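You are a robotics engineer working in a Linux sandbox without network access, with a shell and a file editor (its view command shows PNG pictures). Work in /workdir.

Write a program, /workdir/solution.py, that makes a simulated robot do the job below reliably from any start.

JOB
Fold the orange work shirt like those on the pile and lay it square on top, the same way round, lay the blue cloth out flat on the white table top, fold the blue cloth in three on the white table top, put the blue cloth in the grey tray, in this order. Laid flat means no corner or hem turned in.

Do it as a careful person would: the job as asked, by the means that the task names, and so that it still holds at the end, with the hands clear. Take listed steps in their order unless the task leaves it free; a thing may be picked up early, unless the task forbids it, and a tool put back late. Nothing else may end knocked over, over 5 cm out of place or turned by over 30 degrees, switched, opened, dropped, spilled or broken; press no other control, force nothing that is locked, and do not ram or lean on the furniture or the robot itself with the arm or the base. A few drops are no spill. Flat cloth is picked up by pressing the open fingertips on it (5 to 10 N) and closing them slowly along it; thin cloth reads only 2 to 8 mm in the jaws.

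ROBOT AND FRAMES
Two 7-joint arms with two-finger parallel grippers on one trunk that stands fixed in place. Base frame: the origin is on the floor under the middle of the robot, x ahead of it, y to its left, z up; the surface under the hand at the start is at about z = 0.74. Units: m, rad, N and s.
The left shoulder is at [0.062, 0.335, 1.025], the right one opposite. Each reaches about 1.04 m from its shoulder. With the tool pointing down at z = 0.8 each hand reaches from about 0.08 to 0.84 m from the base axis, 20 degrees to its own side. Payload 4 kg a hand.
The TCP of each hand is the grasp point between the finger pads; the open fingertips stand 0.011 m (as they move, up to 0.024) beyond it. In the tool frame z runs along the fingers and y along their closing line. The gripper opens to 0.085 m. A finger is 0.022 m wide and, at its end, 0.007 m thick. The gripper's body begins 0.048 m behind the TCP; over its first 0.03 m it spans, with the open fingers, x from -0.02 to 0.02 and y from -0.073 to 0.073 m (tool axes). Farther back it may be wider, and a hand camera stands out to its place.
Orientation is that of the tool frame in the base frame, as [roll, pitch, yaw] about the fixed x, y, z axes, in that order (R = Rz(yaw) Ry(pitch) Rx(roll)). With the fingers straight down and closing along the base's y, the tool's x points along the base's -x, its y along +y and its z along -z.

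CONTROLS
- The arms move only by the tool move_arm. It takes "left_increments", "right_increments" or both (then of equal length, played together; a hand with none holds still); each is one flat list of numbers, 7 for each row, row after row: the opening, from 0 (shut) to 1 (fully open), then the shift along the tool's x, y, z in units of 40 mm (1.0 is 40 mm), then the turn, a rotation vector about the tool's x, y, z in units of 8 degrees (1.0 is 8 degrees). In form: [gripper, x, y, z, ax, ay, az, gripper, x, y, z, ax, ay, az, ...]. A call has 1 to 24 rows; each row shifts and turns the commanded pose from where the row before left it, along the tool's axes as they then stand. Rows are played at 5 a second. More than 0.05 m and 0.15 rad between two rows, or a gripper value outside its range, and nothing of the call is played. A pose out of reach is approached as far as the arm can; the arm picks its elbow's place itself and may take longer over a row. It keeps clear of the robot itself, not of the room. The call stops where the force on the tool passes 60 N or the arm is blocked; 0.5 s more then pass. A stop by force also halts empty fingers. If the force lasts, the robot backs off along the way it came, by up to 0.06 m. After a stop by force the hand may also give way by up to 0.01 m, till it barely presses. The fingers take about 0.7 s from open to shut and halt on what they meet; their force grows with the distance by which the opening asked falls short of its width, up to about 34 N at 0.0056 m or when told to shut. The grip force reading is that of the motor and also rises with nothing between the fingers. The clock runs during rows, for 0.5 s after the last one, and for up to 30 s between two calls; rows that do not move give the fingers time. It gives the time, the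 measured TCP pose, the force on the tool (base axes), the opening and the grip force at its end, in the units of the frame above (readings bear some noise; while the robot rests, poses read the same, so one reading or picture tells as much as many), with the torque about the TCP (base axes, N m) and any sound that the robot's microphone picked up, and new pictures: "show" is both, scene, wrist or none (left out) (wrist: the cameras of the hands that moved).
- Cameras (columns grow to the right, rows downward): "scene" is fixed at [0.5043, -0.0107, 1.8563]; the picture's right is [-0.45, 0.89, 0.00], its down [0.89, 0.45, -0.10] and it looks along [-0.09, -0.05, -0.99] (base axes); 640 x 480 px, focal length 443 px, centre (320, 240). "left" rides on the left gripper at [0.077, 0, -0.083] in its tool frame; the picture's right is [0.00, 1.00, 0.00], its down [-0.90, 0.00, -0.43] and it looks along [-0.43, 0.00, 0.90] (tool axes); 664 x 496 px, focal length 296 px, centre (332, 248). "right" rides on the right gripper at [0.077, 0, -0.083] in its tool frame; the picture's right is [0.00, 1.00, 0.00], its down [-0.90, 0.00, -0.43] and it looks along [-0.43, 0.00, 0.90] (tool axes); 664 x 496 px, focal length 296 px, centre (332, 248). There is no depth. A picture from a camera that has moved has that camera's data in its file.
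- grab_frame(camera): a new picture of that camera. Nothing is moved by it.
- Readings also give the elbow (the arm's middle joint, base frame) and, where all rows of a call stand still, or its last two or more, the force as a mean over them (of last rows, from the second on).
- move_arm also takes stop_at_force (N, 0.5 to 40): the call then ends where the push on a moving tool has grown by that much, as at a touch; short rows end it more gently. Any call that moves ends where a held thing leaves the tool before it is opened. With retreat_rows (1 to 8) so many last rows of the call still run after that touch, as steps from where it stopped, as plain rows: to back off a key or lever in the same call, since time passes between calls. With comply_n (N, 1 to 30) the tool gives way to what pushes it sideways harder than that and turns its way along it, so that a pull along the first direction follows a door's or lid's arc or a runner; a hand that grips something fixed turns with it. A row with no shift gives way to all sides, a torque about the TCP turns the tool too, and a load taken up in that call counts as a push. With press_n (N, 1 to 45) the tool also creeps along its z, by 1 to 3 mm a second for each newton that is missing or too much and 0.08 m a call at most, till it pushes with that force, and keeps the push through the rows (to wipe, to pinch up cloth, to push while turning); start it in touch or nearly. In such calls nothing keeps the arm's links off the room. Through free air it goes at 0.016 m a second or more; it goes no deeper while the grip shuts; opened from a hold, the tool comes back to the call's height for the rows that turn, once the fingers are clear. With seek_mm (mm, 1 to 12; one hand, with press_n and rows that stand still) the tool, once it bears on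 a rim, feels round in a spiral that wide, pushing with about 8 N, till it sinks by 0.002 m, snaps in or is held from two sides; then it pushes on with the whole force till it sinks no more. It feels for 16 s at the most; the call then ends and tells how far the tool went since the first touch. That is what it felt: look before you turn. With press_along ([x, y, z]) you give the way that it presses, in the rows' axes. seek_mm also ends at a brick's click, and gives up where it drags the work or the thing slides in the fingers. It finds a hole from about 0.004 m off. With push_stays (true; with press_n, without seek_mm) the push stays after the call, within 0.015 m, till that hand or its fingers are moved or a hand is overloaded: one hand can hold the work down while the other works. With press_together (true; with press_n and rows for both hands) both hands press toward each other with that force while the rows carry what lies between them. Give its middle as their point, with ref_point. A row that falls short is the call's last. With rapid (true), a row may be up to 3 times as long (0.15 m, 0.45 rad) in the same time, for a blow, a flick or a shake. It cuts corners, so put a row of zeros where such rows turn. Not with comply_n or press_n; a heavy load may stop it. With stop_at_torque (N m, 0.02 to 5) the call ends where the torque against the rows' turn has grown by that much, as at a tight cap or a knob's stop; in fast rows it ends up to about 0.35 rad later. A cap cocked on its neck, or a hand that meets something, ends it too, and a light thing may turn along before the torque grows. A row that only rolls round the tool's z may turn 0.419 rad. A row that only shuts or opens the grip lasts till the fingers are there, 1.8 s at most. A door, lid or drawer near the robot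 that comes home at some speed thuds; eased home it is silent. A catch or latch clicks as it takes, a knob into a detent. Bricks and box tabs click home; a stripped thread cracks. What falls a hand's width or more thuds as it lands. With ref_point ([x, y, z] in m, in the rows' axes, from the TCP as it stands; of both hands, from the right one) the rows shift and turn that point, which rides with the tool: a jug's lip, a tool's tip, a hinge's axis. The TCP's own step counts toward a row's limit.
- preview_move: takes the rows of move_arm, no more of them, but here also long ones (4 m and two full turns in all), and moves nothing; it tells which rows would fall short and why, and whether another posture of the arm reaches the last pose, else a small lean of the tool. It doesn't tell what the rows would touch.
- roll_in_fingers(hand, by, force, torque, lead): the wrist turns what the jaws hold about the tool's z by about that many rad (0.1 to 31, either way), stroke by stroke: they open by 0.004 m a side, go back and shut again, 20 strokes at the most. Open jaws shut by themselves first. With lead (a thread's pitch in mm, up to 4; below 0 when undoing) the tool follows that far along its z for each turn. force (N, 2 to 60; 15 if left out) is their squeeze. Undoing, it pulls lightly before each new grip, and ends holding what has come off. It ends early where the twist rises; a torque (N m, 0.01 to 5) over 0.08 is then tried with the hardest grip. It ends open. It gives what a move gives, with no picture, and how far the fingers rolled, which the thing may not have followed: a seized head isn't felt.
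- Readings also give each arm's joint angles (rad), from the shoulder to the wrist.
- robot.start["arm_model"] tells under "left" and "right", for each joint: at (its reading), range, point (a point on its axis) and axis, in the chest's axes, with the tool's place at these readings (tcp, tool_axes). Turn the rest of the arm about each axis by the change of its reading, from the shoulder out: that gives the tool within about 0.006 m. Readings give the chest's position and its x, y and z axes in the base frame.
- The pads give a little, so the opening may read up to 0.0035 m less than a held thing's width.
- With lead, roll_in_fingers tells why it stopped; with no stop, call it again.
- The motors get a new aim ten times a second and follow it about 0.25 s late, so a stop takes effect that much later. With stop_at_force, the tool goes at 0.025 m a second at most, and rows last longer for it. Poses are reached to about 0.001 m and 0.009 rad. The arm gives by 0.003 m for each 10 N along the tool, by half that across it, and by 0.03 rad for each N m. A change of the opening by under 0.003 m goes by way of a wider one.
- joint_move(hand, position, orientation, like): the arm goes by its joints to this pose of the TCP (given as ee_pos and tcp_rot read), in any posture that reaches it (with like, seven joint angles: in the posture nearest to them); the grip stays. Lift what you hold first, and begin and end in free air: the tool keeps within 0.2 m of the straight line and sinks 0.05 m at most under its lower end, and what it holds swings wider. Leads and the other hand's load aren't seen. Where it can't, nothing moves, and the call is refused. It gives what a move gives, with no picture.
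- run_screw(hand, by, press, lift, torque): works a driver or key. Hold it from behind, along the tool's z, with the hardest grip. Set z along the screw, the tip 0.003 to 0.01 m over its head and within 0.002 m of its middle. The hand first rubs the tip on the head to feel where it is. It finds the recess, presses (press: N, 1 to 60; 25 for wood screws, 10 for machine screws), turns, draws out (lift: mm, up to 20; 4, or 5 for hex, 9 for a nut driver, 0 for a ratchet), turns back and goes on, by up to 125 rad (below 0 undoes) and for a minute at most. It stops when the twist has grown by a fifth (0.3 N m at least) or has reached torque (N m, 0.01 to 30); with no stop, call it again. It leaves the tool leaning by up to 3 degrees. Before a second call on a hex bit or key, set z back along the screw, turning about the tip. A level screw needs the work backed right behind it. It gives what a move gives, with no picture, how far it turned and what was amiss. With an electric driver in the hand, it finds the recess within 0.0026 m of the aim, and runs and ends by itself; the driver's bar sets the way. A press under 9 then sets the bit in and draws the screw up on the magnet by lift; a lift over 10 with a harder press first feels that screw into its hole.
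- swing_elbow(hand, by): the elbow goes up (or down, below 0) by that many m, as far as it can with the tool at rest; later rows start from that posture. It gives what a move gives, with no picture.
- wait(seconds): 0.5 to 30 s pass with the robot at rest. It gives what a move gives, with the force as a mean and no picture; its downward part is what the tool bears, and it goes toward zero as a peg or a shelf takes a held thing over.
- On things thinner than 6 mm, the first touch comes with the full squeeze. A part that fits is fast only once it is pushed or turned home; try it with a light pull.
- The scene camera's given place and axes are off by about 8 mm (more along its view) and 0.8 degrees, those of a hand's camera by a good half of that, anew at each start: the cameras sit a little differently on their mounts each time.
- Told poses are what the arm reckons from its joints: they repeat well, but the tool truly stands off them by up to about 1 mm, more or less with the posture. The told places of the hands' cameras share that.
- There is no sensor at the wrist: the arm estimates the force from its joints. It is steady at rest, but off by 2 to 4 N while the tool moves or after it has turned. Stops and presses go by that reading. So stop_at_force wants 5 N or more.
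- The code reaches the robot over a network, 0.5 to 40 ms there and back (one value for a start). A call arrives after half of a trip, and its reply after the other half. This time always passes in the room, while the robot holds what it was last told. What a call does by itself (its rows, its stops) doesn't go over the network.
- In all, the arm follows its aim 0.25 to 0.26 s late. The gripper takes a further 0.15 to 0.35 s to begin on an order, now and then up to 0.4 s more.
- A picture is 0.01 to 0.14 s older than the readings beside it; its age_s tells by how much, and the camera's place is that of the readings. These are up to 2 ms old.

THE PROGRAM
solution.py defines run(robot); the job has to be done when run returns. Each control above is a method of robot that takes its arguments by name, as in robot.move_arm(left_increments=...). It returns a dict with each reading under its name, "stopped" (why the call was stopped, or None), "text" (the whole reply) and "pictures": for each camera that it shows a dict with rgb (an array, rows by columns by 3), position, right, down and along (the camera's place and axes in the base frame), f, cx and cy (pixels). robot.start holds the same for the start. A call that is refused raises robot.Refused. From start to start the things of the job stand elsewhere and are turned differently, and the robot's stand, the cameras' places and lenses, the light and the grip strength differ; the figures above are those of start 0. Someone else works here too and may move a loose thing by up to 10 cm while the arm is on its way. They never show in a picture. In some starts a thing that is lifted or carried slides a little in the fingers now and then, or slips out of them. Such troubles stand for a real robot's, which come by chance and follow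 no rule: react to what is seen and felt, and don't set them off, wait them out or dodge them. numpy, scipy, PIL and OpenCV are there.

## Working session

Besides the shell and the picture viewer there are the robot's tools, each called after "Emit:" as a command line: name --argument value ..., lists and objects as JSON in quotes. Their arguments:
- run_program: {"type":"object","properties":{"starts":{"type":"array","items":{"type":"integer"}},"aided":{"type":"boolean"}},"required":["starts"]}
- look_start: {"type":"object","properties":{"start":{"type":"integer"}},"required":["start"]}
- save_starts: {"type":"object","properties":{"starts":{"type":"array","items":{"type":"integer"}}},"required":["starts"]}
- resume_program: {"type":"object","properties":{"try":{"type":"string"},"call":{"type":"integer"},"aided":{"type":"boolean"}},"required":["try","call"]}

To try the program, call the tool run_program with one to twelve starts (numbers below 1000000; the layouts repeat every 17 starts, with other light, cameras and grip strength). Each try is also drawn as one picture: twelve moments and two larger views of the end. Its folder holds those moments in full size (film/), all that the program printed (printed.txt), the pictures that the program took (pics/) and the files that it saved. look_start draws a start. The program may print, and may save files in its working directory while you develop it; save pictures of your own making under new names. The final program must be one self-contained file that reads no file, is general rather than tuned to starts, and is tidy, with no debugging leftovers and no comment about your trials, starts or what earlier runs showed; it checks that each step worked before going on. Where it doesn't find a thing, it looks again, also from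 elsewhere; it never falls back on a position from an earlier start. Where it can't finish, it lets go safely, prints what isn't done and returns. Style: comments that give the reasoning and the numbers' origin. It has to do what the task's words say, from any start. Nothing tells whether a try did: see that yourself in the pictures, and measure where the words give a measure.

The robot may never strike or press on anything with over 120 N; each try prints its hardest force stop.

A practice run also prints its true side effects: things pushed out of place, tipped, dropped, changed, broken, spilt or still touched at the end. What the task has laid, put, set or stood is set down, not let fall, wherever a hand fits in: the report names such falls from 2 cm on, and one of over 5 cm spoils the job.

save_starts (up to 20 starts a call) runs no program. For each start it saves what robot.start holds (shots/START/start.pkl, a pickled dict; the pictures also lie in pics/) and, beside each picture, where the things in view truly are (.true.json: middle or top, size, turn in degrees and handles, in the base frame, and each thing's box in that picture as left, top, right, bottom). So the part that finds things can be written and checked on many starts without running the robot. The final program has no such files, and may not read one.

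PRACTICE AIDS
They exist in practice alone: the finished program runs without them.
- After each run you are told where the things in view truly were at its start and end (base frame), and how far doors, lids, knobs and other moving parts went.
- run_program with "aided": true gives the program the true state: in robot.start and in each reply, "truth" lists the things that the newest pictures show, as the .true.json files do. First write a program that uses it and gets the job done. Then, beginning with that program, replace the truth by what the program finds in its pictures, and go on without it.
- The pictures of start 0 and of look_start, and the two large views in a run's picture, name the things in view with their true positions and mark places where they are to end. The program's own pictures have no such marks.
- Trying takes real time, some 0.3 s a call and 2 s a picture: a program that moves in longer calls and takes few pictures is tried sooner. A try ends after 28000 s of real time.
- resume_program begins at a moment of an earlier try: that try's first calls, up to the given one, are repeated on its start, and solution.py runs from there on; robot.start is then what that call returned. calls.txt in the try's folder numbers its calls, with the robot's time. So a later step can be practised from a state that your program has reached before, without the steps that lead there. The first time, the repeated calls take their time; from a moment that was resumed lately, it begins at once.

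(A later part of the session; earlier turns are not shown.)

```bash
cd /workdir; cat src/m2_eyes.py; cat src/m3_shirt.py
```

```text
# ---------------------------------------------------------------- seeing

CELL = 0.0015                   # about one pixel of a hand camera 0.45 above the table
CORNER = np.array([0.1, -1.2])  # the map covers all that the hands can reach
MAP_SHAPE = (700, 1300)


def cells_to_xy(cells):
    return CORNER + CELL * np.asarray(cells, float)


def disc(radius):
    size = 2 * int(round(radius / CELL)) + 1
    return cv2.getStructuringElement(cv2.MORPH_ELLIPSE, (size, size))


def patches(mask, least):
    """The connected parts of a mask with at least that area, largest first."""
    labels, _ = ndimage.label(mask)
    areas = np.bincount(labels.ravel())[1:] * CELL ** 2
    return [labels == k + 1 for k in np.argsort(-areas) if areas[k] >= least]


def spread_of(mask):
    """The places of a mask's cells."""
    return cells_to_xy(np.argwhere(mask))


class View:
    """A hand camera's picture laid out on the level plane `height` above the table."""

    def __init__(self, picture, height=0.002):
        rgb = cv2.GaussianBlur(picture['rgb'].astype(np.float32), (0, 0), 0.7)
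        # The table is the commonest bright, pale thing in any picture: it gives the light's colour.
        value = rgb.mean(2)
        pale = np.ptp(rgb, axis=2) < 0.25 * value
        bright = pale & (value >= np.percentile(value[pale] if pale.any() else value, 60))
        rgb /= np.median(rgb[bright], axis=0) if bright.any() else 200.0

        rows, columns = np.ogrid[:MAP_SHAPE[0], :MAP_SHAPE[1]]
        offset = point(CORNER, height) - np.asarray(picture['position'])
        right, down, depth = ((offset @ axis + CELL * (rows * axis[0] + columns * axis[1])).astype(np.float32)
                              for axis in (np.asarray(picture[key]) for key in ('right', 'down', 'along')))
        right, down = right / np.maximum(depth, 0.01), down / np.maximum(depth, 0.01)
        u, v = picture['cx'] + picture['f'] * right - 0.5, picture['cy'] + picture['f'] * down - 0.5
        self.rgb = cv2.remap(rgb, u.astype(np.float32), v.astype(np.float32), cv2.INTER_LINEAR)
        self.value = self.rgb.mean(2)
        # The gripper is the only black thing in the lower part of its own camera's picture.
        gripper = cv2.dilate(((down > 0.15) & (self.rgb.max(2) < 0.3)).astype(np.uint8), disc(0.005)) > 0
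        inside = (u > 1) & (u < rgb.shape[1] - 2) & (v > 1) & (v < rgb.shape[0] - 2) & (depth > 0.05)
        self.seen = inside & ~gripper

        # Red less blue, over the sum, is about 0.4 on the shirt, -0.3 on the cloth and under 0.1 on
        # table, tray and floor. The blue of the furniture is greener: its green lies nearer its blue.
        red, green, blue = np.moveaxis(self.rgb, 2, 0)
        warmth = (red - blue) / (3 * self.value + 0.05)
        self.orange = inside & (warmth > 0.2) & (red > 1.25 * green)
        self.blue = inside & (warmth < -0.11) & (green - red < 0.56 * (blue - red))
        self.pale = self.seen & (np.abs(warmth) < 0.08)

    def sample(self, mask, place, along, across):
        """A mask on a grid in a place's own axes."""
        a, b = np.meshgrid(along, across, indexing='ij')
        xy = place.origin[:2] + a[..., None] * place.along[:2] + b[..., None] * place.across[:2]
        return ndimage.map_coordinates(mask, np.moveaxis((xy - CORNER) / CELL, 2, 0), order=0)


def steady_line(s, t):
    """Slope and offset of t over s, unmoved by a minority of stray points."""
    half = len(s) // 2
    slope = np.median((t[-half:] - t[:half]) / (s[-half:] - s[:half]))
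    return slope, np.median(t - slope * s)


# Both the loose shirt and those on the pile show an orange chest panel, 0.145 wide, between two
# white braces and above a white band. The middle of its lower edge is their landmark.
PANEL_WIDTH = 0.145


def find_panel(view, guess):
    """The chest panel near the guessed landmark, as a Place that points to the collar; or None."""
    along, across = np.arange(-0.15, 0.3, CELL), np.arange(-0.22, 0.22, CELL)
    for _ in range(2):
        orange = view.sample(view.orange, guess, along, across)
        pale = view.sample(view.pale, guess, along, across)
        middles = []
        for row, s in enumerate(along):
            edges = np.flatnonzero(np.diff(np.r_[0, orange[row], 0]))
            for first, last in zip(edges[::2], edges[1::2]):
                framed = 8 <= first and last < len(across) - 8 and pale[row, first - 8] and pale[row, last + 7]
                if framed and abs((last - first) * CELL - PANEL_WIDTH) < 0.025:
                    middles.append((s, (across[first] + across[last - 1]) / 2))
        if len(middles) * CELL < 0.08:
            return None
        s, t = np.array(middles).T
        slope, offset = steady_line(s, t)
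        s = s[np.abs(t - slope * s - offset) < 0.01]
        if len(s) * CELL < 0.08:
            return None
        # From well inside the panel, go down the shirt to where the band begins.
        inside = np.searchsorted(along, np.percentile(s, 25))
        columns = np.abs(across - offset - slope * along[inside]) < 0.05
        lower = along[inside] - CELL * np.median(np.argmin(orange[inside::-1, columns], axis=0))
        guess = Place(guess.at(lower, offset + slope * lower), guess.yaw + np.arctan(slope))
    return guess


def outline_of(mask):
    """A patch's outline as points 1 mm apart, anticlockwise seen from above."""
    contours, _ = cv2.findContours(mask.astype(np.uint8), cv2.RETR_EXTERNAL, cv2.CHAIN_APPROX_NONE)
    line = cells_to_xy(max(contours, key=len)[:, 0, ::-1])
    line = ndimage.gaussian_filter1d(line, 1.2, axis=0, mode='wrap')
    if cv2.contourArea(line.astype(np.float32), oriented=True) < 0:
        line = line[::-1]
    line = np.vstack([line, line[:1]])
    length = np.r_[0, np.cumsum(np.linalg.norm(np.diff(line, axis=0), axis=1))]
    steps = np.arange(0, length[-1], 0.001)
    return np.column_stack([np.interp(steps, length, line[:, k]) for k in (0, 1)])


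class Corner:
    """A point where an outline turns outward, with the directions of the edges after and before it."""

    def __init__(self, outline, index):
        fits = []
        for side in (1, -1):
            run = outline[(index + side * np.arange(6, 32)) % len(outline)]
            middle = run.mean(0)
            _, spreads, axes = np.linalg.svd(run - middle)
            fits.append((middle, axes[0] * np.sign(axes[0] @ (run[-1] - run[0])), spreads[1] / np.sqrt(len(run))))
        (p, after, bow_after), (q, before, bow_before) = fits
        self.after, self.before = np.r_[after, 0], np.r_[before, 0]
        self.inward = unit(self.after + self.before)
        self.angle = np.arccos(np.clip(after @ before, -1, 1))
        meet = p + after * np.linalg.lstsq(np.column_stack([after, -before]), q - p, rcond=None)[0][0]
        blunt = np.linalg.norm(meet - outline[index])
        self.tip = point(meet if blunt < 0.006 else outline[index])
        # How far the shorter of its two edges runs straight.
        rays = [Place(self.tip, bearing(edge)).local(outline).T for edge in (after, before)]
        self.straight = 0.001 * min(np.sum((along > 0) & (np.abs(across) < 0.1 * along + 0.003)) for along, across in rays)
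        # A cut corner is square and sharp with straight edges; a fold's is none of these. Under 2 is a sure one.
        self.doubt = abs(self.angle - QUARTER) / 0.25 + blunt / 0.003 + (bow_after + bow_before) / 0.002


def find_corners(outline):
    ahead, behind = np.roll(outline, -20, axis=0) - outline, np.roll(outline, 20, axis=0) - outline
    opening = np.arctan2(ahead[:, 0] * behind[:, 1] - ahead[:, 1] * behind[:, 0], (ahead * behind).sum(1)) % (2 * np.pi)
    sharpest = (opening == ndimage.minimum_filter1d(opening, 41, mode='wrap')) & (opening < 2.3)
    return [Corner(outline, index) for index in np.flatnonzero(sharpest)]


def find_cloth(view):
    """The blue cloth's patch: the largest one of its colour that lies mostly on white; or None."""
    blue = cv2.morphologyEx(view.blue.astype(np.uint8), cv2.MORPH_CLOSE, disc(0.003))
    for patch in patches(cv2.morphologyEx(blue, cv2.MORPH_OPEN, disc(0.002)), 0.004):
        patch = ndimage.binary_fill_holes(patch)
        ring = (cv2.dilate(patch.astype(np.uint8), disc(0.02)) > 0) & ~patch & view.seen
        if ring.any() and np.mean(view.pale[ring] & (view.value[ring] > 0.45)) > 0.5:
            return patch
    return None


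TRAY_SIZE, TRAY_HEIGHT = (0.33, 0.15), 0.035    # outside, measured in the pictures


def find_tray(pictures):
    """The tray's Place (along its length) and how well it shows, about 0.25 in full view.

    It may stand at the very edge of the table, against a grey floor, so its outline is matched as a
    whole: grey just inside the rim, white just outside it.
    """
    shrink = 3
    shades, foreign, count = 0.0, 0.0, 0.0
    for picture in pictures:
        view = View(picture, TRAY_HEIGHT)
        neutral = view.pale & (view.value > 0.3)
        shades = shades + neutral * (np.clip(view.value, 0.6, 0.95) - 0.78)
        foreign = foreign + (view.seen & ~neutral & ~view.blue)
        count = count + (view.seen & ~view.blue)
    shades, foreign = (cv2.resize((layer / np.maximum(count, 1)).astype(np.float32), None, fx=1 / shrink,
                                  fy=1 / shrink, interpolation=cv2.INTER_AREA) for layer in (shades, foreign))
    grid = np.moveaxis(np.mgrid[-48:49, -48:49], 0, 2) * CELL * shrink

    def match(yaw):
        outside = (np.abs(Place((0, 0), yaw).local(grid)) - np.array(TRAY_SIZE) / 2).max(2)
        white = np.clip(1 - np.abs(outside - 0.008) / 0.01, 0, 1)
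        grey = np.clip(1 - np.abs(outside + 0.008) / 0.01, 0, 1)
        floor = (outside < 0) / np.sum(outside < 0)
        score = (cv2.filter2D(shades, -1, white / white.sum() - grey / grey.sum(), borderType=cv2.BORDER_CONSTANT)
                 - 0.3 * cv2.filter2D(foreign, -1, floor, borderType=cv2.BORDER_CONSTANT))
        cell = np.unravel_index(np.argmax(score), score.shape)
        return float(score[cell]), yaw, cell

    _, rough, _ = max(match(yaw) for yaw in np.radians(np.arange(0, 180, 6)))
    score, yaw, cell = max(match(rough + by) for by in np.radians(np.arange(-4, 5)))
    return Place(cells_to_xy(shrink * np.array(cell) + (shrink - 1) / 2), yaw), score


# ---------------------------------------------------------------- the shirt

# The pile, measured in the pictures, in the axes of its landmark.
PILE_HEIGHT = 0.039
PILE_HALF = 0.141               # half its width
PILE_NEAR, PILE_FAR = -0.031, 0.33
PILE_MIDDLE = 0.164             # the middle of its weight, along its length
# Where the pile is worked on: the left hand, fingers down, then just reaches its right edge.
BENCH_Y = -0.2
HALF_FOLD = -0.045              # the cross fold lies this far below the landmark, as on the pile's shirts
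HOLD = 0.2                      # the shirt hangs flat from two points this far from its middle
HANG = 0.36                     # length of the hanging shirt below the fingertips
RIDGE = 0.7                     # a narrower pinch takes only the upper two of four layers on the pile
INSET = 0.036                   # so both fingers of that pinch stand on the pile
GATHER = RIDGE * JAW / 2        # the pinch draws in this much cloth from each side
FLOP = 0.014                    # and, let go, the ridge falls this far beyond the fingers


def orange_things(view):
    """The orange patches that could be shirts, largest first, as the places of their cells."""
    mask = cv2.morphologyEx(view.orange.astype(np.uint8), cv2.MORPH_OPEN, disc(0.003))
    return [spread_of(patch) for patch in patches(mask, 0.012)]


def locate(arms, guess, height, middle, what):
    """Look for a shirt's landmark from above its middle; if it is not there, look around."""
    for shift in ((0, 0), (0.06, -0.1), (0.06, 0.1), (-0.06, 0)):
        near = Place(guess.at(*shift), guess.yaw)
        view = View(arms.look(RIGHT, near.at(middle)), height)
        place = find_panel(view, near)
        if place is not None and np.abs(near.local(place.origin)).max() > 0.06:
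            view = View(arms.look(RIGHT, place.at(middle)), height)
            place = find_panel(view, place)
        if place is not None:
            return place, view
    raise Trouble(what + ' is not to be seen')


def survey(arms):
    """Rough places of the loose shirt and of the pile, from high above the right half of the table."""
    picture = arms.picture(RIGHT)
    for xy in ((0.5, -0.55), (0.5, -0.25), None):
        things = orange_things(View(picture, 0.02))
        if len(things) > 1:
            shirt = things[0]
            pile = max(things[1:], key=lambda cells: np.abs(cells[:, 1].mean() - shirt[:, 1].mean()))
            # Both collars show above the fingers; the landmark lies 0.33 below a collar.
            return [Place((cells[:, 0].max() - 0.33, (cells[:, 1].min() + cells[:, 1].max()) / 2), 0.0)
                    for cells in (shirt, pile)]
        if xy:
            picture = arms.look(RIGHT, xy, 0.55)
    raise Trouble('the shirt and its pile are not both to be seen')


def crosswise(hand, yaw, lean=0.0):
    """A grip that shuts along the shirt. The left hand leans in, as it has to reach far to the right."""
    return turn(heading(yaw), -0.6 if hand == LEFT else lean) @ tool(yaw - QUARTER)


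def take_crosswise(arms, line, half_span, opening):
    """Pinch the shirt at two points of a line across it, once more where a hand gets nothing."""
    hands = {LEFT: half_span, RIGHT: -half_span}
    for _ in range(3):
        spots = {hand: line.at(0, across) for hand, across in hands.items()}
        arms.pinch({hand: (tip, within_reach(hand, tip, crosswise(hand, line.yaw), level=True))
                    for hand, tip in spots.items()}, opening)
        hands = {hand: across for hand, across in hands.items() if not arms.holds([hand])}
        if not hands:
            return
        arms.release(hands, opening)
        opening += 0.15
    raise Trouble('the fingers get no hold of the shirt')


def carry_crosswise(arms, half_span, way, lean=0.0):
    """Take the held line through (Place, along, height) way points."""
    arms.move({hand: [pose(hand, place.at(along, side * half_span, height), crosswise(hand, place.yaw, lean))
                      for place, along, height in way] for hand, side in ((LEFT, 1), (RIGHT, -1))}, step=0.035)
    if not arms.holds([LEFT, RIGHT]):
        raise Trouble('the shirt slipped from the fingers')


def clear_the_front(arms, shirt, pile):
    """Lift the shirt at its cross fold and set it down behind the lane that the pile will take."""
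    line = Place(shirt.at(HALF_FOLD), shirt.yaw)
    take_crosswise(arms, line, HOLD, 0.5)
    rest = Place((pile.at(PILE_FAR)[0] + 0.07, min(line.origin[1], BENCH_Y - 0.03)), 0.0)
    # Up until the hem is off the table; the slack is dropped behind, and the last 0.16 laid flat.
    carry_crosswise(arms, HOLD, [(line, 0.08, 0.2), (rest, 0.16, 0.33)])
    carry_crosswise(arms, HOLD, [(rest, 0.16, 0.17), (rest, 0.03, 0.035), (rest, 0, 0.015)])
    arms.release([LEFT, RIGHT])
    return rest


def push_pile(arms, pile, goal):
    """Slide the pile sideways until its landmark is at the goal, with the two open fingers abreast."""
    side = -np.sign(goal.origin[1] - pile.origin[1])
    start, end = (place.at(PILE_MIDDLE, side * (PILE_HALF + 0.011)) for place in (pile, goal))

    def finger(tip, height, yaw):
        # Fully open, the fingers are 0.012 shorter. The lean keeps the knuckles off a shirt on the pile.
        tip = point(tip, height - 0.012)
        return tip, within_reach(RIGHT, tip, tool(yaw - QUARTER, left=-PUSH_LEAN * (side > 0)), level=True), 1.0

    beside = start + side * 0.022 * pile.across
    arms.move({RIGHT: [arms.raised(RIGHT), finger(beside, 0.14, pile.yaw), finger(beside, 0.03, pile.yaw)]})
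    # The lowest shirt is 0.02 thick, and fingers that meet it above its middle ride up on it. They
    # stay just high enough to pass over flat cloth, and meet it slowly.
    arms.move({RIGHT: [finger(beside, PUSH_AT, pile.yaw), finger(start - side * 0.02 * pile.across, PUSH_AT, pile.yaw)]}, step=0.01)
    arms.move({RIGHT: [finger(end, PUSH_AT, goal.yaw), finger(end + side * 0.02 * goal.across, PUSH_AT, goal.yaw)]}, step=0.025)


PUSH_AT, PUSH_LEAN = 0.0045, 0.1


def find_fold_edge(view, guess, pile):
    """The middle of the half-folded shirt's near edge, and its half length."""
    cells = spread_of(cv2.morphologyEx(view.orange.astype(np.uint8), cv2.MORPH_OPEN, disc(0.003)))
    along, across = pile.local(cells).T
    local = guess.local(cells[(along > PILE_FAR + 0.025) | (np.abs(across) > PILE_HALF + 0.03)])
    local = local[(np.abs(local[:, 0]) < 0.12) & (np.abs(local[:, 1]) < 0.4)]
    # The middle of that edge is white like the table, but its two ends are orange.
    ends = []
    for side in (1, -1):
        half = local[side * local[:, 1] > PILE_HALF + 0.03]
        if len(half) < 200:
            raise Trouble('an end of the cross fold is not to be seen')
        edge = np.percentile(half[:, 0], 0.5)
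        ends.append(guess.at(edge, side * np.percentile(side * half[half[:, 0] < edge + 0.04, 1], 98)))
    return Place((ends[0] + ends[1]) / 2, bearing(ends[0] - ends[1]) - QUARTER), np.linalg.norm(ends[0] - ends[1]) / 2


def lay_on_pile(arms, edge, pile, across):
    """Let the shirt hang from its cross fold and lay it on the pile, collar first, front up."""
    take_crosswise(arms, Place(edge.at(0.012), edge.yaw), HOLD, 0.55)
    end = Place(pile.at(RELEASE, across), pile.yaw)
    top = PILE_HEIGHT + HANG
    carry_crosswise(arms, HOLD, [(edge, 0.08, 0.2), (edge, 0.08, top + 0.03), (end, HANG, top + 0.03)])
    # Down at 45 degrees the cloth is laid without being dragged. The right hand leans to keep off its shoulder.
    carry_crosswise(arms, HOLD, [(end, HANG, top), (end, HANG - 0.04, top - 0.025),
                                 (end, 0.05, PILE_HEIGHT + 0.05), (end, 0, PILE_HEIGHT + 0.02)], lean=0.6)
    arms.release([LEFT, RIGHT])


RELEASE = -0.002
FOLD_LINE = (0.0, 0.245)        # the side folds are held near the cross fold and just short of the hem


def fold_side(arms, shirt, pile, side, line, release, shift):
    """Fold one side under (side 1 is the left): lift the fold line until the sleeve hangs free, carry
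    it inward over the pile and lay it back down, so that the sleeve ends up beneath the front.

    `line` is the fold line's distance from the shirt's middle, `release` where it is to end from the pile's.
    """
    # Both hands lean so that the left wrist, under the right arm, keeps 0.27 ahead of the shoulders.
    back = -np.arcsin(np.clip((0.33 - shirt.at(FOLD_LINE[0])[0]) / WRIST, 0, 0.5))
    along = dict(zip((LEFT, RIGHT), FOLD_LINE))
    starts = {hand: shirt.at(a, side * line, PILE_HEIGHT) for hand, a in along.items()}
    ends = {hand: pile.at(a + shift, side * release, PILE_HEIGHT) for hand, a in along.items()}
    rot = turn(Z, pile.yaw) @ tool(0, back)
    arms.pinch({hand: (tip, rot) for hand, tip in starts.items()}, RIDGE, lead=RIGHT)
    for hand in along:
        for _ in range(2):
            if arms.gap(hand) < FOUR_LAYERS:
                arms.release([hand], RIDGE + 0.1)
                arms.stroke({hand: 0 * Z}, RIDGE + 0.1, 0.0, PRESS)
    if not arms.holds(along):
        raise Trouble('the fingers get no hold of the shirt')

    # Lifted, the wrists lean apart to let the arms pass each other.
    apart = {LEFT: -0.6 if side > 0 else -0.3, RIGHT: 0.3}

    def way(hand, base, points):
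        return [(base[hand] - side * inward * pile.across + height * Z, turn(X, apart[hand] * lean) @ rot, None)
                for inward, height, lean in points]

    sleeve = 0.372 - line - 0.01
    inward = sleeve + 0.01 - (release - side * pile.local(starts[RIGHT])[1])
    arms.move({hand: way(hand, starts, [(0.06, 0.08, 0.6), (inward, sleeve + 0.02, 1)]) for hand in along}, step=0.03)
    held = arms.holds(along)
    arms.move({hand: way(hand, ends, [(sleeve - 0.01, sleeve - 0.02, 1), (0.045, 0.04, 0.5), (0, 0.015, 0.3)])
               for hand in along}, step=0.03)
    arms.release(along, 0.35)
    if not held:
        raise Trouble('the shirt slipped from the fingers')


FOUR_LAYERS = 0.005


def fold_on_pile(arms, edge, pile):
    # The second fold's pinch and pull draw the front this far to the right, and unroll the first by
    # about 0.4 of that. The first fold is placed to allow for it.
    draw = GATHER + INSET - FLOP
    first_edge = PILE_HALF + 0.4 * draw
    first_line = first_edge - draw + GATHER - FLOP
    lay_on_pile(arms, edge, pile, PILE_HALF - INSET - first_line)
    shirt, view = locate(arms, pile, PILE_HEIGHT + 0.008, 0.14, 'the shirt')
    along, across = pile.local(shirt.origin)
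    fold_side(arms, shirt, pile, 1, first_line, first_edge - FLOP, 0.0)
    shirt, view = locate(arms, pile, PILE_HEIGHT + 0.012, 0.14, 'the shirt')
    fold_side(arms, shirt, pile, -1, PILE_HALF + GATHER - FLOP, PILE_HALF - FLOP, 0.0)
    shirt, view = locate(arms, pile, PILE_HEIGHT + 0.016, 0.14, 'the shirt')
    return shirt, view


def do_shirt(arms):
    shirt, pile = survey(arms)
    shirt, _ = locate(arms, shirt, 0.004, 0.08, 'the shirt')
    edge = clear_the_front(arms, shirt, pile)
    home, _ = locate(arms, pile, PILE_HEIGHT, 0.14, 'the pile')
    pile = Place((home.origin[0], BENCH_Y), 0.0)
    push_pile(arms, home, pile)
    pile, view = locate(arms, pile, PILE_HEIGHT, 0.14, 'the pile')
    edge, _ = find_fold_edge(View(arms.picture(RIGHT), 0.008), edge, pile)
    fold_on_pile(arms, edge, pile)
    push_pile(arms, pile, home)
    locate(arms, home, PILE_HEIGHT + 0.016, 0.14, 'the shirt')
    return home
```

```bash
cd /workdir; cat build.sh src/dev.py src/v3.py src/sig.py src/xlib.py lg.sh; cat views.py sheet.py last.py; ls runs/032_start44 runs/032_start44/pics | head -80
```

```text
#!/bin/bash
# build.sh [variant file]: development build; build.sh final: the program alone
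cd /workdir
if [ "$1" = final ]; then cat src/m[1-9]_*.py > solution.py; else cat src/m[1-9]_*.py src/sig.py $1 src/dev.py > solution.py; fi
python -c "import ast;ast.parse(open('/workdir/solution.py').read())"


# ================= development wrapper (not part of the final program)
import json as _json, time as _time, traceback as _tb, functools as _ft
_LOG = []; _A = {}
def log(*a):
    _LOG.append(' '.join(str(x) for x in a)); open('log.txt', 'w').write('\n'.join(_LOG) + '\n')
def _fmt(v):
    if isinstance(v, Place): return f'P({v.origin[0]:.3f},{v.origin[1]:.3f},{np.degrees(v.yaw):.1f})'
    if isinstance(v, Corner): return f'C({v.tip[0]:.3f},{v.tip[1]:.3f},{v.doubt:.1f})'
    if isinstance(v, (Arms, View)): return '.'
    if isinstance(v, Cloth): return f'Cloth({_fmt(v.place)} sh {v.share:.3f} size {v.size[0]:.3f} {v.size[1]:.3f} dent {v.dent:.3f} miss {v.missing:.3f} {[round(float(c.doubt),1) for c in v.corners]} {v.is_flat()})'
    if isinstance(v, dict): return '.' if 'rgb' in v else '{' + ','.join(f'{k[0]}:{_fmt(x)}' for k, x in v.items()) + '}'
    if isinstance(v, np.ndarray): return '.' if v.size > 4 else str(np.round(v, 3).tolist())
    if isinstance(v, (list, tuple)): return '(' + ','.join(_fmt(x) for x in v[:5]) + ')'
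    if isinstance(v, (float, np.floating)): return f'{v:.3f}'
    return str(v)
def _trace(f):
    @_ft.wraps(f)
    def g(*a, **k):
        r = f(*a, **k)
        log(f"[{_A['arms'].now['time']:.0f}s c{_A['calls']}] {f.__name__}", _fmt([x for x in a if not isinstance(x, (Arms, Cloth, Bench, list))]), '->', _fmt(r))
        return r
    return g
def _truth(t):
    out = []
    for x in t or []:
        if x['name'] == 'orange work shirt': out.append(f"SHIRT own{[c[:2] for c in x['own_corners']]} neck{x['neck'][:2]} ext{[c[:2] for c in x['corners']]} top{x['top_z']}")
        if x['name'] == 'blue cloth' and _A.get('cloth'): out.append(f"CLOTH own{[c[:2] if c[2] < 0.7435 else c for c in x['own_corners']]} top{x['top_z']} open{x['lies_open']}")
        if x['name'].startswith('folded'): out.append(f"slab{x['centre'][:2]}{x['yaw']}")
        if x['name'] == 'grey tray' and _A.get('cloth'): out.append(f"tray{x['centre'][:2]}{x['yaw']}" if _A.get('tray') != x['centre'] else ''); _A['tray'] = x['centre']
    return ' '.join(o for o in out if not (_A.get('cloth') and o.startswith(('SHIRT', 'slab')))).replace(', ', ',')
class _Spy:
    def __init__(self, robot): self._r = robot; self.start = robot.start; self.Refused = robot.Refused
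    def __getattr__(self, name):
        def f(**k):
            _A['calls'] += 1
            r = getattr(self._r, name)(**k)
            if name == 'grab_frame':
                p = r['pictures'][k['camera']]; n = _A['pics'] = _A.get('pics', 0) + 1
                cv2.imwrite(f'v{n:02d}.png', p['rgb'][:, :, ::-1])
                _json.dump({a: np.asarray(v).tolist() for a, v in p.items() if a != 'rgb'}, open(f'v{n:02d}.json', 'w'))
                log(f'  v{n:02d}', k['camera'][0], _truth(r.get('truth')))
            elif r.get('stopped') or 'out of reach' in r.get('text', ''):
                log(f"  !c{_A['calls']}", [l[:110] for l in r['text'].split('\n') if 'out of reach' in l or l.startswith('stopped in')], np.round(r['left_ee_pos'], 3), np.round(r['right_ee_pos'], 3))
            return r
        return f
_init = Arms.__init__
def _init2(self, robot): _init(self, robot); _A['arms'] = self
Arms.__init__ = _init2
_stroke = Arms.stroke
def _stroke2(self, toward, first, last, force):
    t = self.now['time']; n = _A['calls']; _stroke(self, toward, first, last, force)
    if _A['calls'] == n + 1:
        log(f"  stroke {first:.2f}>{last:.2f}", ' '.join(f"{h[0]}{np.round(self.tip(h), 3).tolist()} gap {self.gap(h) * 1000:.1f}" for h in toward), f"{self.now['time'] - t:.1f}s")
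Arms.stroke = _stroke2
_holds = Arms.holds
def _holds2(self, hands):
    if min(self.tip(h)[2] for h in hands) > 0.8: log('  holds', [round(self.gap(h) * 1000, 1) for h in hands])
    return _holds(self, hands)
Arms.holds = _holds2
_wipe = Arms.wipe
def _wipe2(self, hand, way):
    _wipe(self, hand, way); log(f"[{self.now['time']:.0f}s c{_A['calls']}] wipe {hand[0]}", [np.round(w[0][:2], 2).tolist() for w in way[:-1:4] + way[-1:]])
Arms.wipe = _wipe2
for _n in TRACED if 'TRACED' in globals() else ('survey locate clear_the_front push_pile find_fold_edge lay_on_pile fold_side look_at_cloth lift_and_trail find_tray loading_spot slide_tray put_in_tray').split():
    if _n in globals(): globals()[_n] = _trace(globals()[_n])
_do_cloth = do_cloth
def do_cloth(*a):
    _A['cloth'] = True
    return _do_cloth(*a)
_run = run
def run(robot):
    _A['calls'] = 0; t0 = _time.time()
    if 'variant' in globals(): variant(robot)
    try:
        (globals().get('experiment') or _run)(_Spy(robot))
    except Exception:
        log(_tb.format_exc()); print('CRASH', _tb.format_exc()[-300:])
    log('real', round(_time.time() - t0))
CY = {**dict.fromkeys((0,6,7,13,16), -.35), **dict.fromkeys((3,4,8,9,12), -.3), **dict.fromkeys((2,10,11), -.25), **dict.fromkeys((5,15), -.2), **dict.fromkeys((1,14), -.15)}
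def do_shirt(arms):
    # development only: heap the shirt out of the way
    cy = CY[layout(arms.robot)]
    arms.pinch({RIGHT: (point((0.62, cy + 0.03)), tool())}, 0.6, {RIGHT: Y})
    arms.move({RIGHT: [pose(RIGHT, point((0.65, cy - 0.1), 0.42), tool()), pose(RIGHT, point((0.78, cy - 0.55), 0.3), tool()), pose(RIGHT, point((0.78, cy - 0.55), 0.12), tool())]}, step=0.049)
    arms.release([RIGHT], 0.6)
    arms.move({RIGHT: [arms.raised(RIGHT, 0.25), arms.aside(RIGHT)]})
    return Place((HEM[layout(arms.robot)] + 0.005, cy - 0.436), 0.0)
SIG = {0: [0.5412, 0.049, 0.4751, -0.4094], 1: [0.5127, 0.3127, 0.5097, -0.1885], 2: [0.5111, 0.1844, 0.4312, -0.1593], 3: [0.5355, 0.0922, 0.5214, -0.3476], 4: [0.4528, 0.0824, 0.4852, -0.2441], 5: [0.4939, 0.2262, 0.4856, -0.244], 6: [0.3751, 0.0305, 0.4635, -0.4227], 7: [0.5325, 0.1089, 0.4486, -0.3064], 8: [0.5274, 0.1306, 0.4683, -0.275], 9: [0.4431, 0.1234, 0.5502, -0.4046], 10: [0.5297, 0.1236, 0.4554, -0.2965], 11: [0.5209, 0.1538, 0.4851, -0.2453], 12: [0.4478, 0.1044, 0.4483, -0.308], 13: [0.3745, 0.0338, 0.4434, -0.3145], 14: [0.5136, 0.3597, 0.5335, -0.1026], 15: [0.5, 0.2113, 0.4352, -0.1478], 16: [0.5413, 0.0481, 0.5522, -0.4656]}
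def layout(robot):
    v = np.array(robot.start["left_ee_pos"][:2] + robot.start["right_ee_pos"][:2])
    return min(SIG, key=lambda k: np.abs(v - SIG[k]).sum())
HEM = {0: 0.278, 1: 0.278, 2: 0.228, 3: 0.278, 4: 0.278, 5: 0.228, 6: 0.278, 7: 0.278, 8: 0.228, 9: 0.278, 10: 0.228, 11: 0.228, 12: 0.228, 13: 0.228, 14: 0.228, 15: 0.328, 16: 0.228}
def wipe(arms, hand, way, force=7, step=0.025):
    tip, yaw = way[0]
    rot = tool(yaw)
    arms.move({hand: [arms.raised(hand, 0.1), pose(hand, tip + 0.07 * Z, rot, 0.0), pose(hand, tip + 0.005 * Z, rot, 0.0)]})
    arms.attempt({hand: [(None, None, 0.0)] * 6}, press_n=force)
    z = arms.tip(hand)[2] - TABLE
    why = arms.attempt({hand: [pose(hand, point(t, z), tool(y)) for t, y in way[1:]]}, step=step, press_n=force)
    log('wipe', why, np.round(arms.tip(hand), 3), arms.now[hand + '_wrist_force'], arms.now['time'])
def see(arms, xy):
    patch, view = look_at_cloth(arms, xy); o = outline_of(patch); cs = find_corners(o)
    log('corners', _fmt(cs[:5]), 'area', round(patch.sum() * CELL ** 2 / SIDE ** 2, 3))
    return patch, o, cs
def nearest(cs, xy): return min(cs, key=lambda c: np.linalg.norm(c.tip[:2] - xy))
#!/bin/bash
sed -e "s/\"left joints allow[^\"]*\"//; s/\"right joints allow[^\"]*\"//; s/hand out of reach, approached as far as the arm can//; s/(1 is at the shoulder)//" "$1" | cut -c1-${2:-200}
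# views.py cols half res file[:x:y] ... : rectified crops round the blue cloth (or round x,y)
import sys,numpy as np,cv2
from tools import *
g={}; exec(open('/workdir/src/m1_arms.py').read()+open('/workdir/src/m2_eyes.py').read(),g)
cols=int(sys.argv[1]); half=float(sys.argv[2]); res=float(sys.argv[3]); ims=[]
for a in sys.argv[4:]:
    p=a.split(':'); r,s,v=p[0].split('/'); f=f'/workdir/runs/{r}_start{s}/{v}.png'; n=int(round(2*half/res))
    try: pic=loadpic(f)
    except Exception: ims.append(np.zeros((n,n,3),'u1')); continue
    if len(p)>2: c=np.array([float(p[1]),float(p[2])])
    else:
        m=g['find_cloth'](g['View'](pic)); cells=g['spread_of'](m) if m is not None else np.array([[.5,0]]); c=(cells.min(0)+cells.max(0))/2
    c=np.round(c,2)
    im=top(pic,c[0]-half,c[0]+half,c[1]-half,c[1]+half,z=float(p[3]) if len(p)>3 else 0.742,res=res); im=cv2.resize(im,(n,n))
    cv2.putText(im,p[0],(30,28),0,0.45,(0,0,255),1); ims.append(im)
while len(ims)%cols: ims.append(np.zeros_like(ims[0]))
cv2.imwrite('/workdir/tmp/m.jpg',np.vstack([np.hstack(ims[i:i+cols]) for i in range(0,len(ims),cols)]),[1,88])
import sys,cv2,numpy as np,glob
# sheet.py run tags... : one row per start
run=sys.argv[1]; w=int(sys.argv[2]); rows=[]
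for d in sorted(glob.glob(f'/workdir/runs/{run}*')):
    r=[]
    for t in sys.argv[3:]:
        im=cv2.imread(f'{d}/{t}.png'); im=np.zeros((496,664,3),'u1') if im is None else im
        im=cv2.resize(im[10:430,60:604],(w,w*420//544),interpolation=cv2.INTER_AREA)
        cv2.putText(im,d.split('_')[-1]+' '+t,(4,14),0,0.45,(0,140,0),1); r.append(im)
    rows.append(np.hstack(r))
cv2.imwrite('/workdir/tmp/m.jpg',np.vstack(rows),[1,88])
import glob,cv2,sys,numpy as np
# last.py runs pics width: the last pictures of the last runs
n,k,w=map(int,sys.argv[1:4]); rows=[]
for d in sorted(glob.glob('/workdir/runs/*'))[-n:]:
    fs=sorted(glob.glob(d+'/v*.png'))[-k:]
    rows.append(np.hstack([cv2.resize(cv2.imread(f),(w,w*3//4),interpolation=cv2.INTER_AREA) for f in fs]))
cv2.imwrite('/workdir/tmp/m.jpg',np.vstack(rows),[1,85])
runs/032_start44:
calls.txt
film
film.png
log.txt
pics
printed.txt
solution.py
v01.json
v01.png
v02.json
v02.png
v03.json
v03.png
v04.json
v04.png
v05.json
v05.png
v06.json
v06.png
v07.json
v07.png
v08.json
v08.png
v09.json
v09.png
v10.json
v10.png
v11.json
v11.png

runs/032_start44/pics:
000_left.json
000_left.png
000_right.json
000_right.png
000_scene.json
000_scene.png
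014_left.json
014_left.png
016_left.json
016_left.png
025_right.json
025_right.png
034_left.json
034_left.png
042_right.json
042_right.png
050_right.json
050_right.png
052_left.json
052_left.png
058_left.json
058_left.png
059_right.json
059_right.png
065_left.json
065_left.png
073_left.json
073_left.png
```

```bash
cd /workdir; for s in 44 28 36 37; do echo == $s; ./lg.sh runs/032_start$s/log.txt 230 | tail -22; done; python views.py 4 0.2 0.001 032/44/v06 032/28/v06 032/36/v05 032/37/v05
```

```text
== 44
  v05 r CLOTH own[[0.336,-0.032],[0.337,-0.296],[0.601,-0.296],[0.596,-0.034]] top0.746 open1.0 
[82s c29] look_at_cloth ([0.495, -0.166, 0.74]) -> Cloth(P(0.466,-0.165,0.4) sh 1.055 size 0.271 0.269 dent 0.004 miss 0.008 [1.2, 2.1, 1.4, 0.8] True)
  stroke 0.42>0.00 l[0.506, -0.069, 0.742] gap 2.0 r[0.51, -0.262, 0.743] gap 2.4 3.3s
  v06 r CLOTH own[[0.318,-0.039],[0.347,-0.297],[0.414,-0.298,0.768],[0.416,-0.04]] top0.773 open0.36 
[99s c35] look_at_cloth ([0.465, -0.166, 0.74]) -> Cloth(P(0.376,-0.172,5.1) sh 0.356 size 0.099 0.279 dent 0.004 miss 0.014 [1.8, 1.4, 1.4] False)
  v07 l CLOTH own[[0.318,-0.039],[0.347,-0.297],[0.414,-0.298,0.768],[0.416,-0.04]] top0.773 open0.36 
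[101s c37] find_tray () -> (P(0.533,0.251,96.0),0.141)
[101s c37] loading_spot (P(0.533,0.251,96.0)) -> [0.534, 0.251, 0.74]
  stroke 0.90>0.00 l[0.368, -0.079, 0.748] gap 8.4 r[0.385, -0.263, 0.742] gap 6.8 37.3s
  holds [5.2, 6.0]
  v08 l CLOTH own[[0.486,0.366,0.775],[0.549,0.126,0.828],[0.562,0.132,0.88],[0.537,0.376,0.844]] top0.901 open0.17 
  v09 r CLOTH own[[0.489,0.367,0.774],[0.549,0.126,0.828],[0.562,0.132,0.88],[0.537,0.376,0.844]] top0.901 open0.17 
[147s c42] find_tray () -> (P(0.547,0.282,98.0),0.089)
  stroke 0.00>0.90 l[0.523, 0.342, 0.747] gap 76.4 r[0.545, 0.159, 0.727] gap 83.2 34.1s
[184s c44] put_in_tray (P(0.376,-0.172,95.1),P(0.533,0.251,96.0)) -> None
  !c45 ['stopped in row 3 (right hand): the held thing left the tool; the commanded pose is now the measured one'] [0.528 0.335 0.815] [0.534 0.158 0.772]
  v10 l CLOTH own[[0.451,0.352,0.745],[0.515,0.113,0.745],[0.583,0.124,0.755],[0.55,0.38,0.745]] top0.776 open0.35 tray[0.53,0.255]-85.0
[190s c47] find_tray () -> (P(0.524,0.269,96.0),0.123)
  v11 l CLOTH own[[0.454,0.333,0.745],[0.526,0.095,0.745],[0.592,0.108,0.756],[0.552,0.364,0.745]] top0.776 open0.34 tray[0.535,0.238]-84.0
[203s c54] find_tray () -> (P(0.529,0.251,97.0),0.119)
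[203s c54] slide_tray (P(0.524,0.269,96.0),[0.534, 0.251, 0.74]) -> P(0.529,0.251,97.0)
real 576
== 28
[53s c17] look_at_cloth ([0.489, -0.058, 0.74]) -> Cloth(P(0.420,-0.044,11.1) sh 1.011 size 0.265 0.265 dent 0.007 miss 0.010 [1.0, 0.7, 1.5, 1.0] False)
[59s c20] wipe r [[0.55, -0.13], [0.62, -0.17]]
  v04 r CLOTH own[[0.639,-0.175],[0.57,0.08],[0.318,0.021],[0.378,-0.233]] top0.746 open1.0 
[62s c22] look_at_cloth ([0.46, -0.074, 0.74]) -> Cloth(P(0.477,-0.082,12.9) sh 1.034 size 0.267 0.266 dent 0.003 miss 0.009 [1.1, 0.9, 1.3, 1.3] True)
  stroke 0.42>0.00 l[0.499, 0.018, 0.743] gap 1.9 r[0.542, -0.164, 0.743] gap 2.4 3.3s
  v05 r CLOTH own[[0.46,-0.212,0.763],[0.394,0.037,0.746],[0.317,0.019],[0.368,-0.235]] top0.765 open0.37 
[79s c28] look_at_cloth ([0.478, -0.082, 0.74]) -> Cloth(P(0.391,-0.104,11.0) sh 0.369 size 0.099 0.274 dent 0.007 miss 0.011 [1.1, 2.5, 1.4, 1.0] False)
  v06 l CLOTH own[[0.46,-0.212,0.763],[0.394,0.037,0.746],[0.317,0.019],[0.368,-0.235]] top0.765 open0.37 
[82s c30] find_tray () -> (P(0.745,0.332,64.0),0.126)
[82s c30] loading_spot (P(0.745,0.332,64.0)) -> [0.67, 0.307, 0.74]
  v07 l CLOTH own[[0.46,-0.212,0.763],[0.394,0.037,0.746],[0.317,0.019],[0.368,-0.235]] top0.765 open0.37 tray[0.672,0.312]64.0
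[94s c37] find_tray () -> (P(0.668,0.314,64.0),0.149)
[94s c37] slide_tray (P(0.745,0.332,64.0),[0.67, 0.307, 0.74]) -> P(0.668,0.314,64.0)
  stroke 0.90>0.00 l[0.373, -0.014, 0.746] gap 4.1 r[0.41, -0.195, 0.743] gap 7.3 27.6s
  stroke 0.00>0.90 l[0.373, -0.014, 0.746] gap 76.4 5.1s
  stroke 0.98>0.00 l[0.374, -0.02, 0.77] gap 1.9 12.9s
  stroke 0.00>0.98 l[0.374, -0.02, 0.77] gap 83.2 5.4s
  stroke 1.00>0.00 l[0.374, -0.016, 0.767] gap 1.9 8.5s
  stroke 0.00>1.00 l[0.374, -0.017, 0.767] gap 85.3 8.3s
  stroke 1.00>0.00 l[0.374, -0.017, 0.766] gap 2.4 5.7s
  stroke 0.00>1.00 l[0.373, -0.017, 0.767] gap 85.3 5.7s
real 575
== 36
  v05 r CLOTH own[[0.539,-0.169,0.746],[0.399,0.05,0.759],[0.315,0.016],[0.443,-0.213]] top0.766 open0.39 
[74s c26] look_at_cloth ([0.503, -0.025, 0.74]) -> Cloth(P(0.421,-0.077,31.0) sh 0.391 size 0.104 0.278 dent 0.006 miss 0.014 [0.9, 1.2, 1.0, 1.3] False)
  v06 l CLOTH own[[0.539,-0.169,0.746],[0.399,0.05,0.759],[0.315,0.016],[0.443,-0.213]] top0.766 open0.39 
[77s c28] find_tray () -> (P(0.592,0.444,7.0),0.174)
[77s c28] loading_spot (P(0.592,0.444,7.0)) -> [0.517, 0.344, 0.74]
  v07 l CLOTH own[[0.539,-0.169,0.746],[0.399,0.05,0.759],[0.315,0.016],[0.443,-0.213]] top0.766 open0.39 tray[0.517,0.344]-174.0
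[88s c35] find_tray () -> (P(0.520,0.350,6.0),0.207)
[88s c35] slide_tray (P(0.592,0.444,7.0),[0.517, 0.344, 0.74]) -> P(0.520,0.350,6.0)
  !c37 ['stopped in row 9 (left hand): the held thing left the tool; the commanded pose is now the measured one'] [ 0.376 -0.     0.761] [ 0.471 -0.152  0.762]
  holds [6.1, 6.5]
  v08 l CLOTH own[[0.386,0.319,0.829],[0.636,0.344,0.847],[0.635,0.379,0.829],[0.398,0.35,0.824]] top0.888 open0.11 
  v09 r CLOTH own[[0.386,0.319,0.829],[0.636,0.345,0.847],[0.636,0.379,0.829],[0.399,0.349,0.824]] top0.888 open0.11 
[116s c41] find_tray () -> (P(0.529,0.345,7.0),0.144)
  stroke 0.00>0.90 l[0.612, 0.359, 0.736] gap 78.1 12.5s
  stroke 0.00>0.90 r[0.428, 0.341, 0.74] gap 77.5 5.6s
[137s c44] put_in_tray (P(0.421,-0.077,121.0),P(0.520,0.350,6.0)) -> None
  v10 l CLOTH own[[0.382,0.286,0.746],[0.645,0.312,0.748],[0.637,0.408,0.745],[0.384,0.388,0.748]] top0.758 open0.38 
[143s c46] find_tray () -> (P(0.520,0.350,6.0),0.197)
  v11 l CLOTH own[[0.453,0.386,0.746],[0.716,0.409,0.749],[0.708,0.506,0.745],[0.455,0.487,0.748]] top0.757 open0.39 tray[0.588,0.443]-174.0
[154s c53] find_tray () -> (P(0.588,0.444,5.0),0.179)
[154s c53] slide_tray (P(0.520,0.350,6.0),[0.592, 0.444, 0.74]) -> P(0.588,0.444,5.0)
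real 461
== 37
  stroke 0.60>0.00 r[0.622, -0.245, 0.743] gap 5.1 3.9s
  v01 l CLOTH own[[0.337,0.182],[0.384,0.105],[0.396,-0.016],[0.552,0.087]] top0.794 open0.43
[34s c9] find_tray () -> (P(0.714,0.314,138.0),0.128)
  v02 l CLOTH own[[0.337,0.182],[0.384,0.105],[0.396,-0.016],[0.552,0.087]] top0.794 open0.43
[37s c11] look_at_cloth ([0.435, 0.099]) -> Cloth(P(0.419,0.104,39.2) sh 0.422 size 0.181 0.217 dent 0.058 miss 0.049 [1.1, 0.7] False)
[54s c16] wipe r [[0.53, 0.09], [0.62, 0.08], [0.68, -0.0], [0.63, -0.09], [0.53, -0.1], [0.43, -0.11], [0.33, -0.12], [0.31, -0.12]]
  v03 r CLOTH own[[0.536,-0.181],[0.572,0.077],[0.318,0.118],[0.278,-0.128]] top0.754 open0.97 tray[0.714,0.315]138.0
  v04 r CLOTH own[[0.536,-0.181],[0.572,0.077],[0.318,0.118],[0.278,-0.128]] top0.754 open0.97 
[60s c20] look_at_cloth ([0.488, -0.104, 0.74]) -> Cloth(P(0.431,-0.030,-8.4) sh 1.020 size 0.269 0.266 dent 0.011 miss 0.012 [1.0, 1.4, 1.4, 1.2] False)
[67s c23] wipe r [[0.53, -0.16], [0.57, -0.22]]
  v05 r CLOTH own[[0.582,-0.237],[0.611,0.026],[0.356,0.063],[0.319,-0.193]] top0.748 open1.0 
[70s c25] look_at_cloth ([0.459, -0.073, 0.74]) -> Cloth(P(0.472,-0.084,-7.8) sh 1.051 size 0.269 0.268 dent 0.004 miss 0.009 [1.2, 1.3, 1.3, 1.2] True)
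  stroke 0.42>0.00 l[0.53, 0.005, 0.743] gap 4.8 r[0.499, -0.187, 0.742] gap 3.3 3.3s
  v06 r CLOTH own[[0.39,-0.213],[0.441,0.041],[0.328,0.068],[0.297,-0.191]] top0.767 open0.43 
[87s c31] look_at_cloth ([0.472, -0.085, 0.74]) -> Cloth(P(0.373,-0.069,-6.5) sh 0.446 size 0.278 0.120 dent 0.006 miss 0.012 [1.1, 1.5, 1.2] False)
real 235
```

```bash
cd /workdir; python views.py 4 0.2 0.001 032/44/v06 032/28/v05 032/36/v05 032/37/v06 032/44/v10:0.52:0.25 032/44/v11:0.52:0.25 032/36/v10:0.52:0.35 032/36/v11:0.59:0.44
```

```text
(no output)
```

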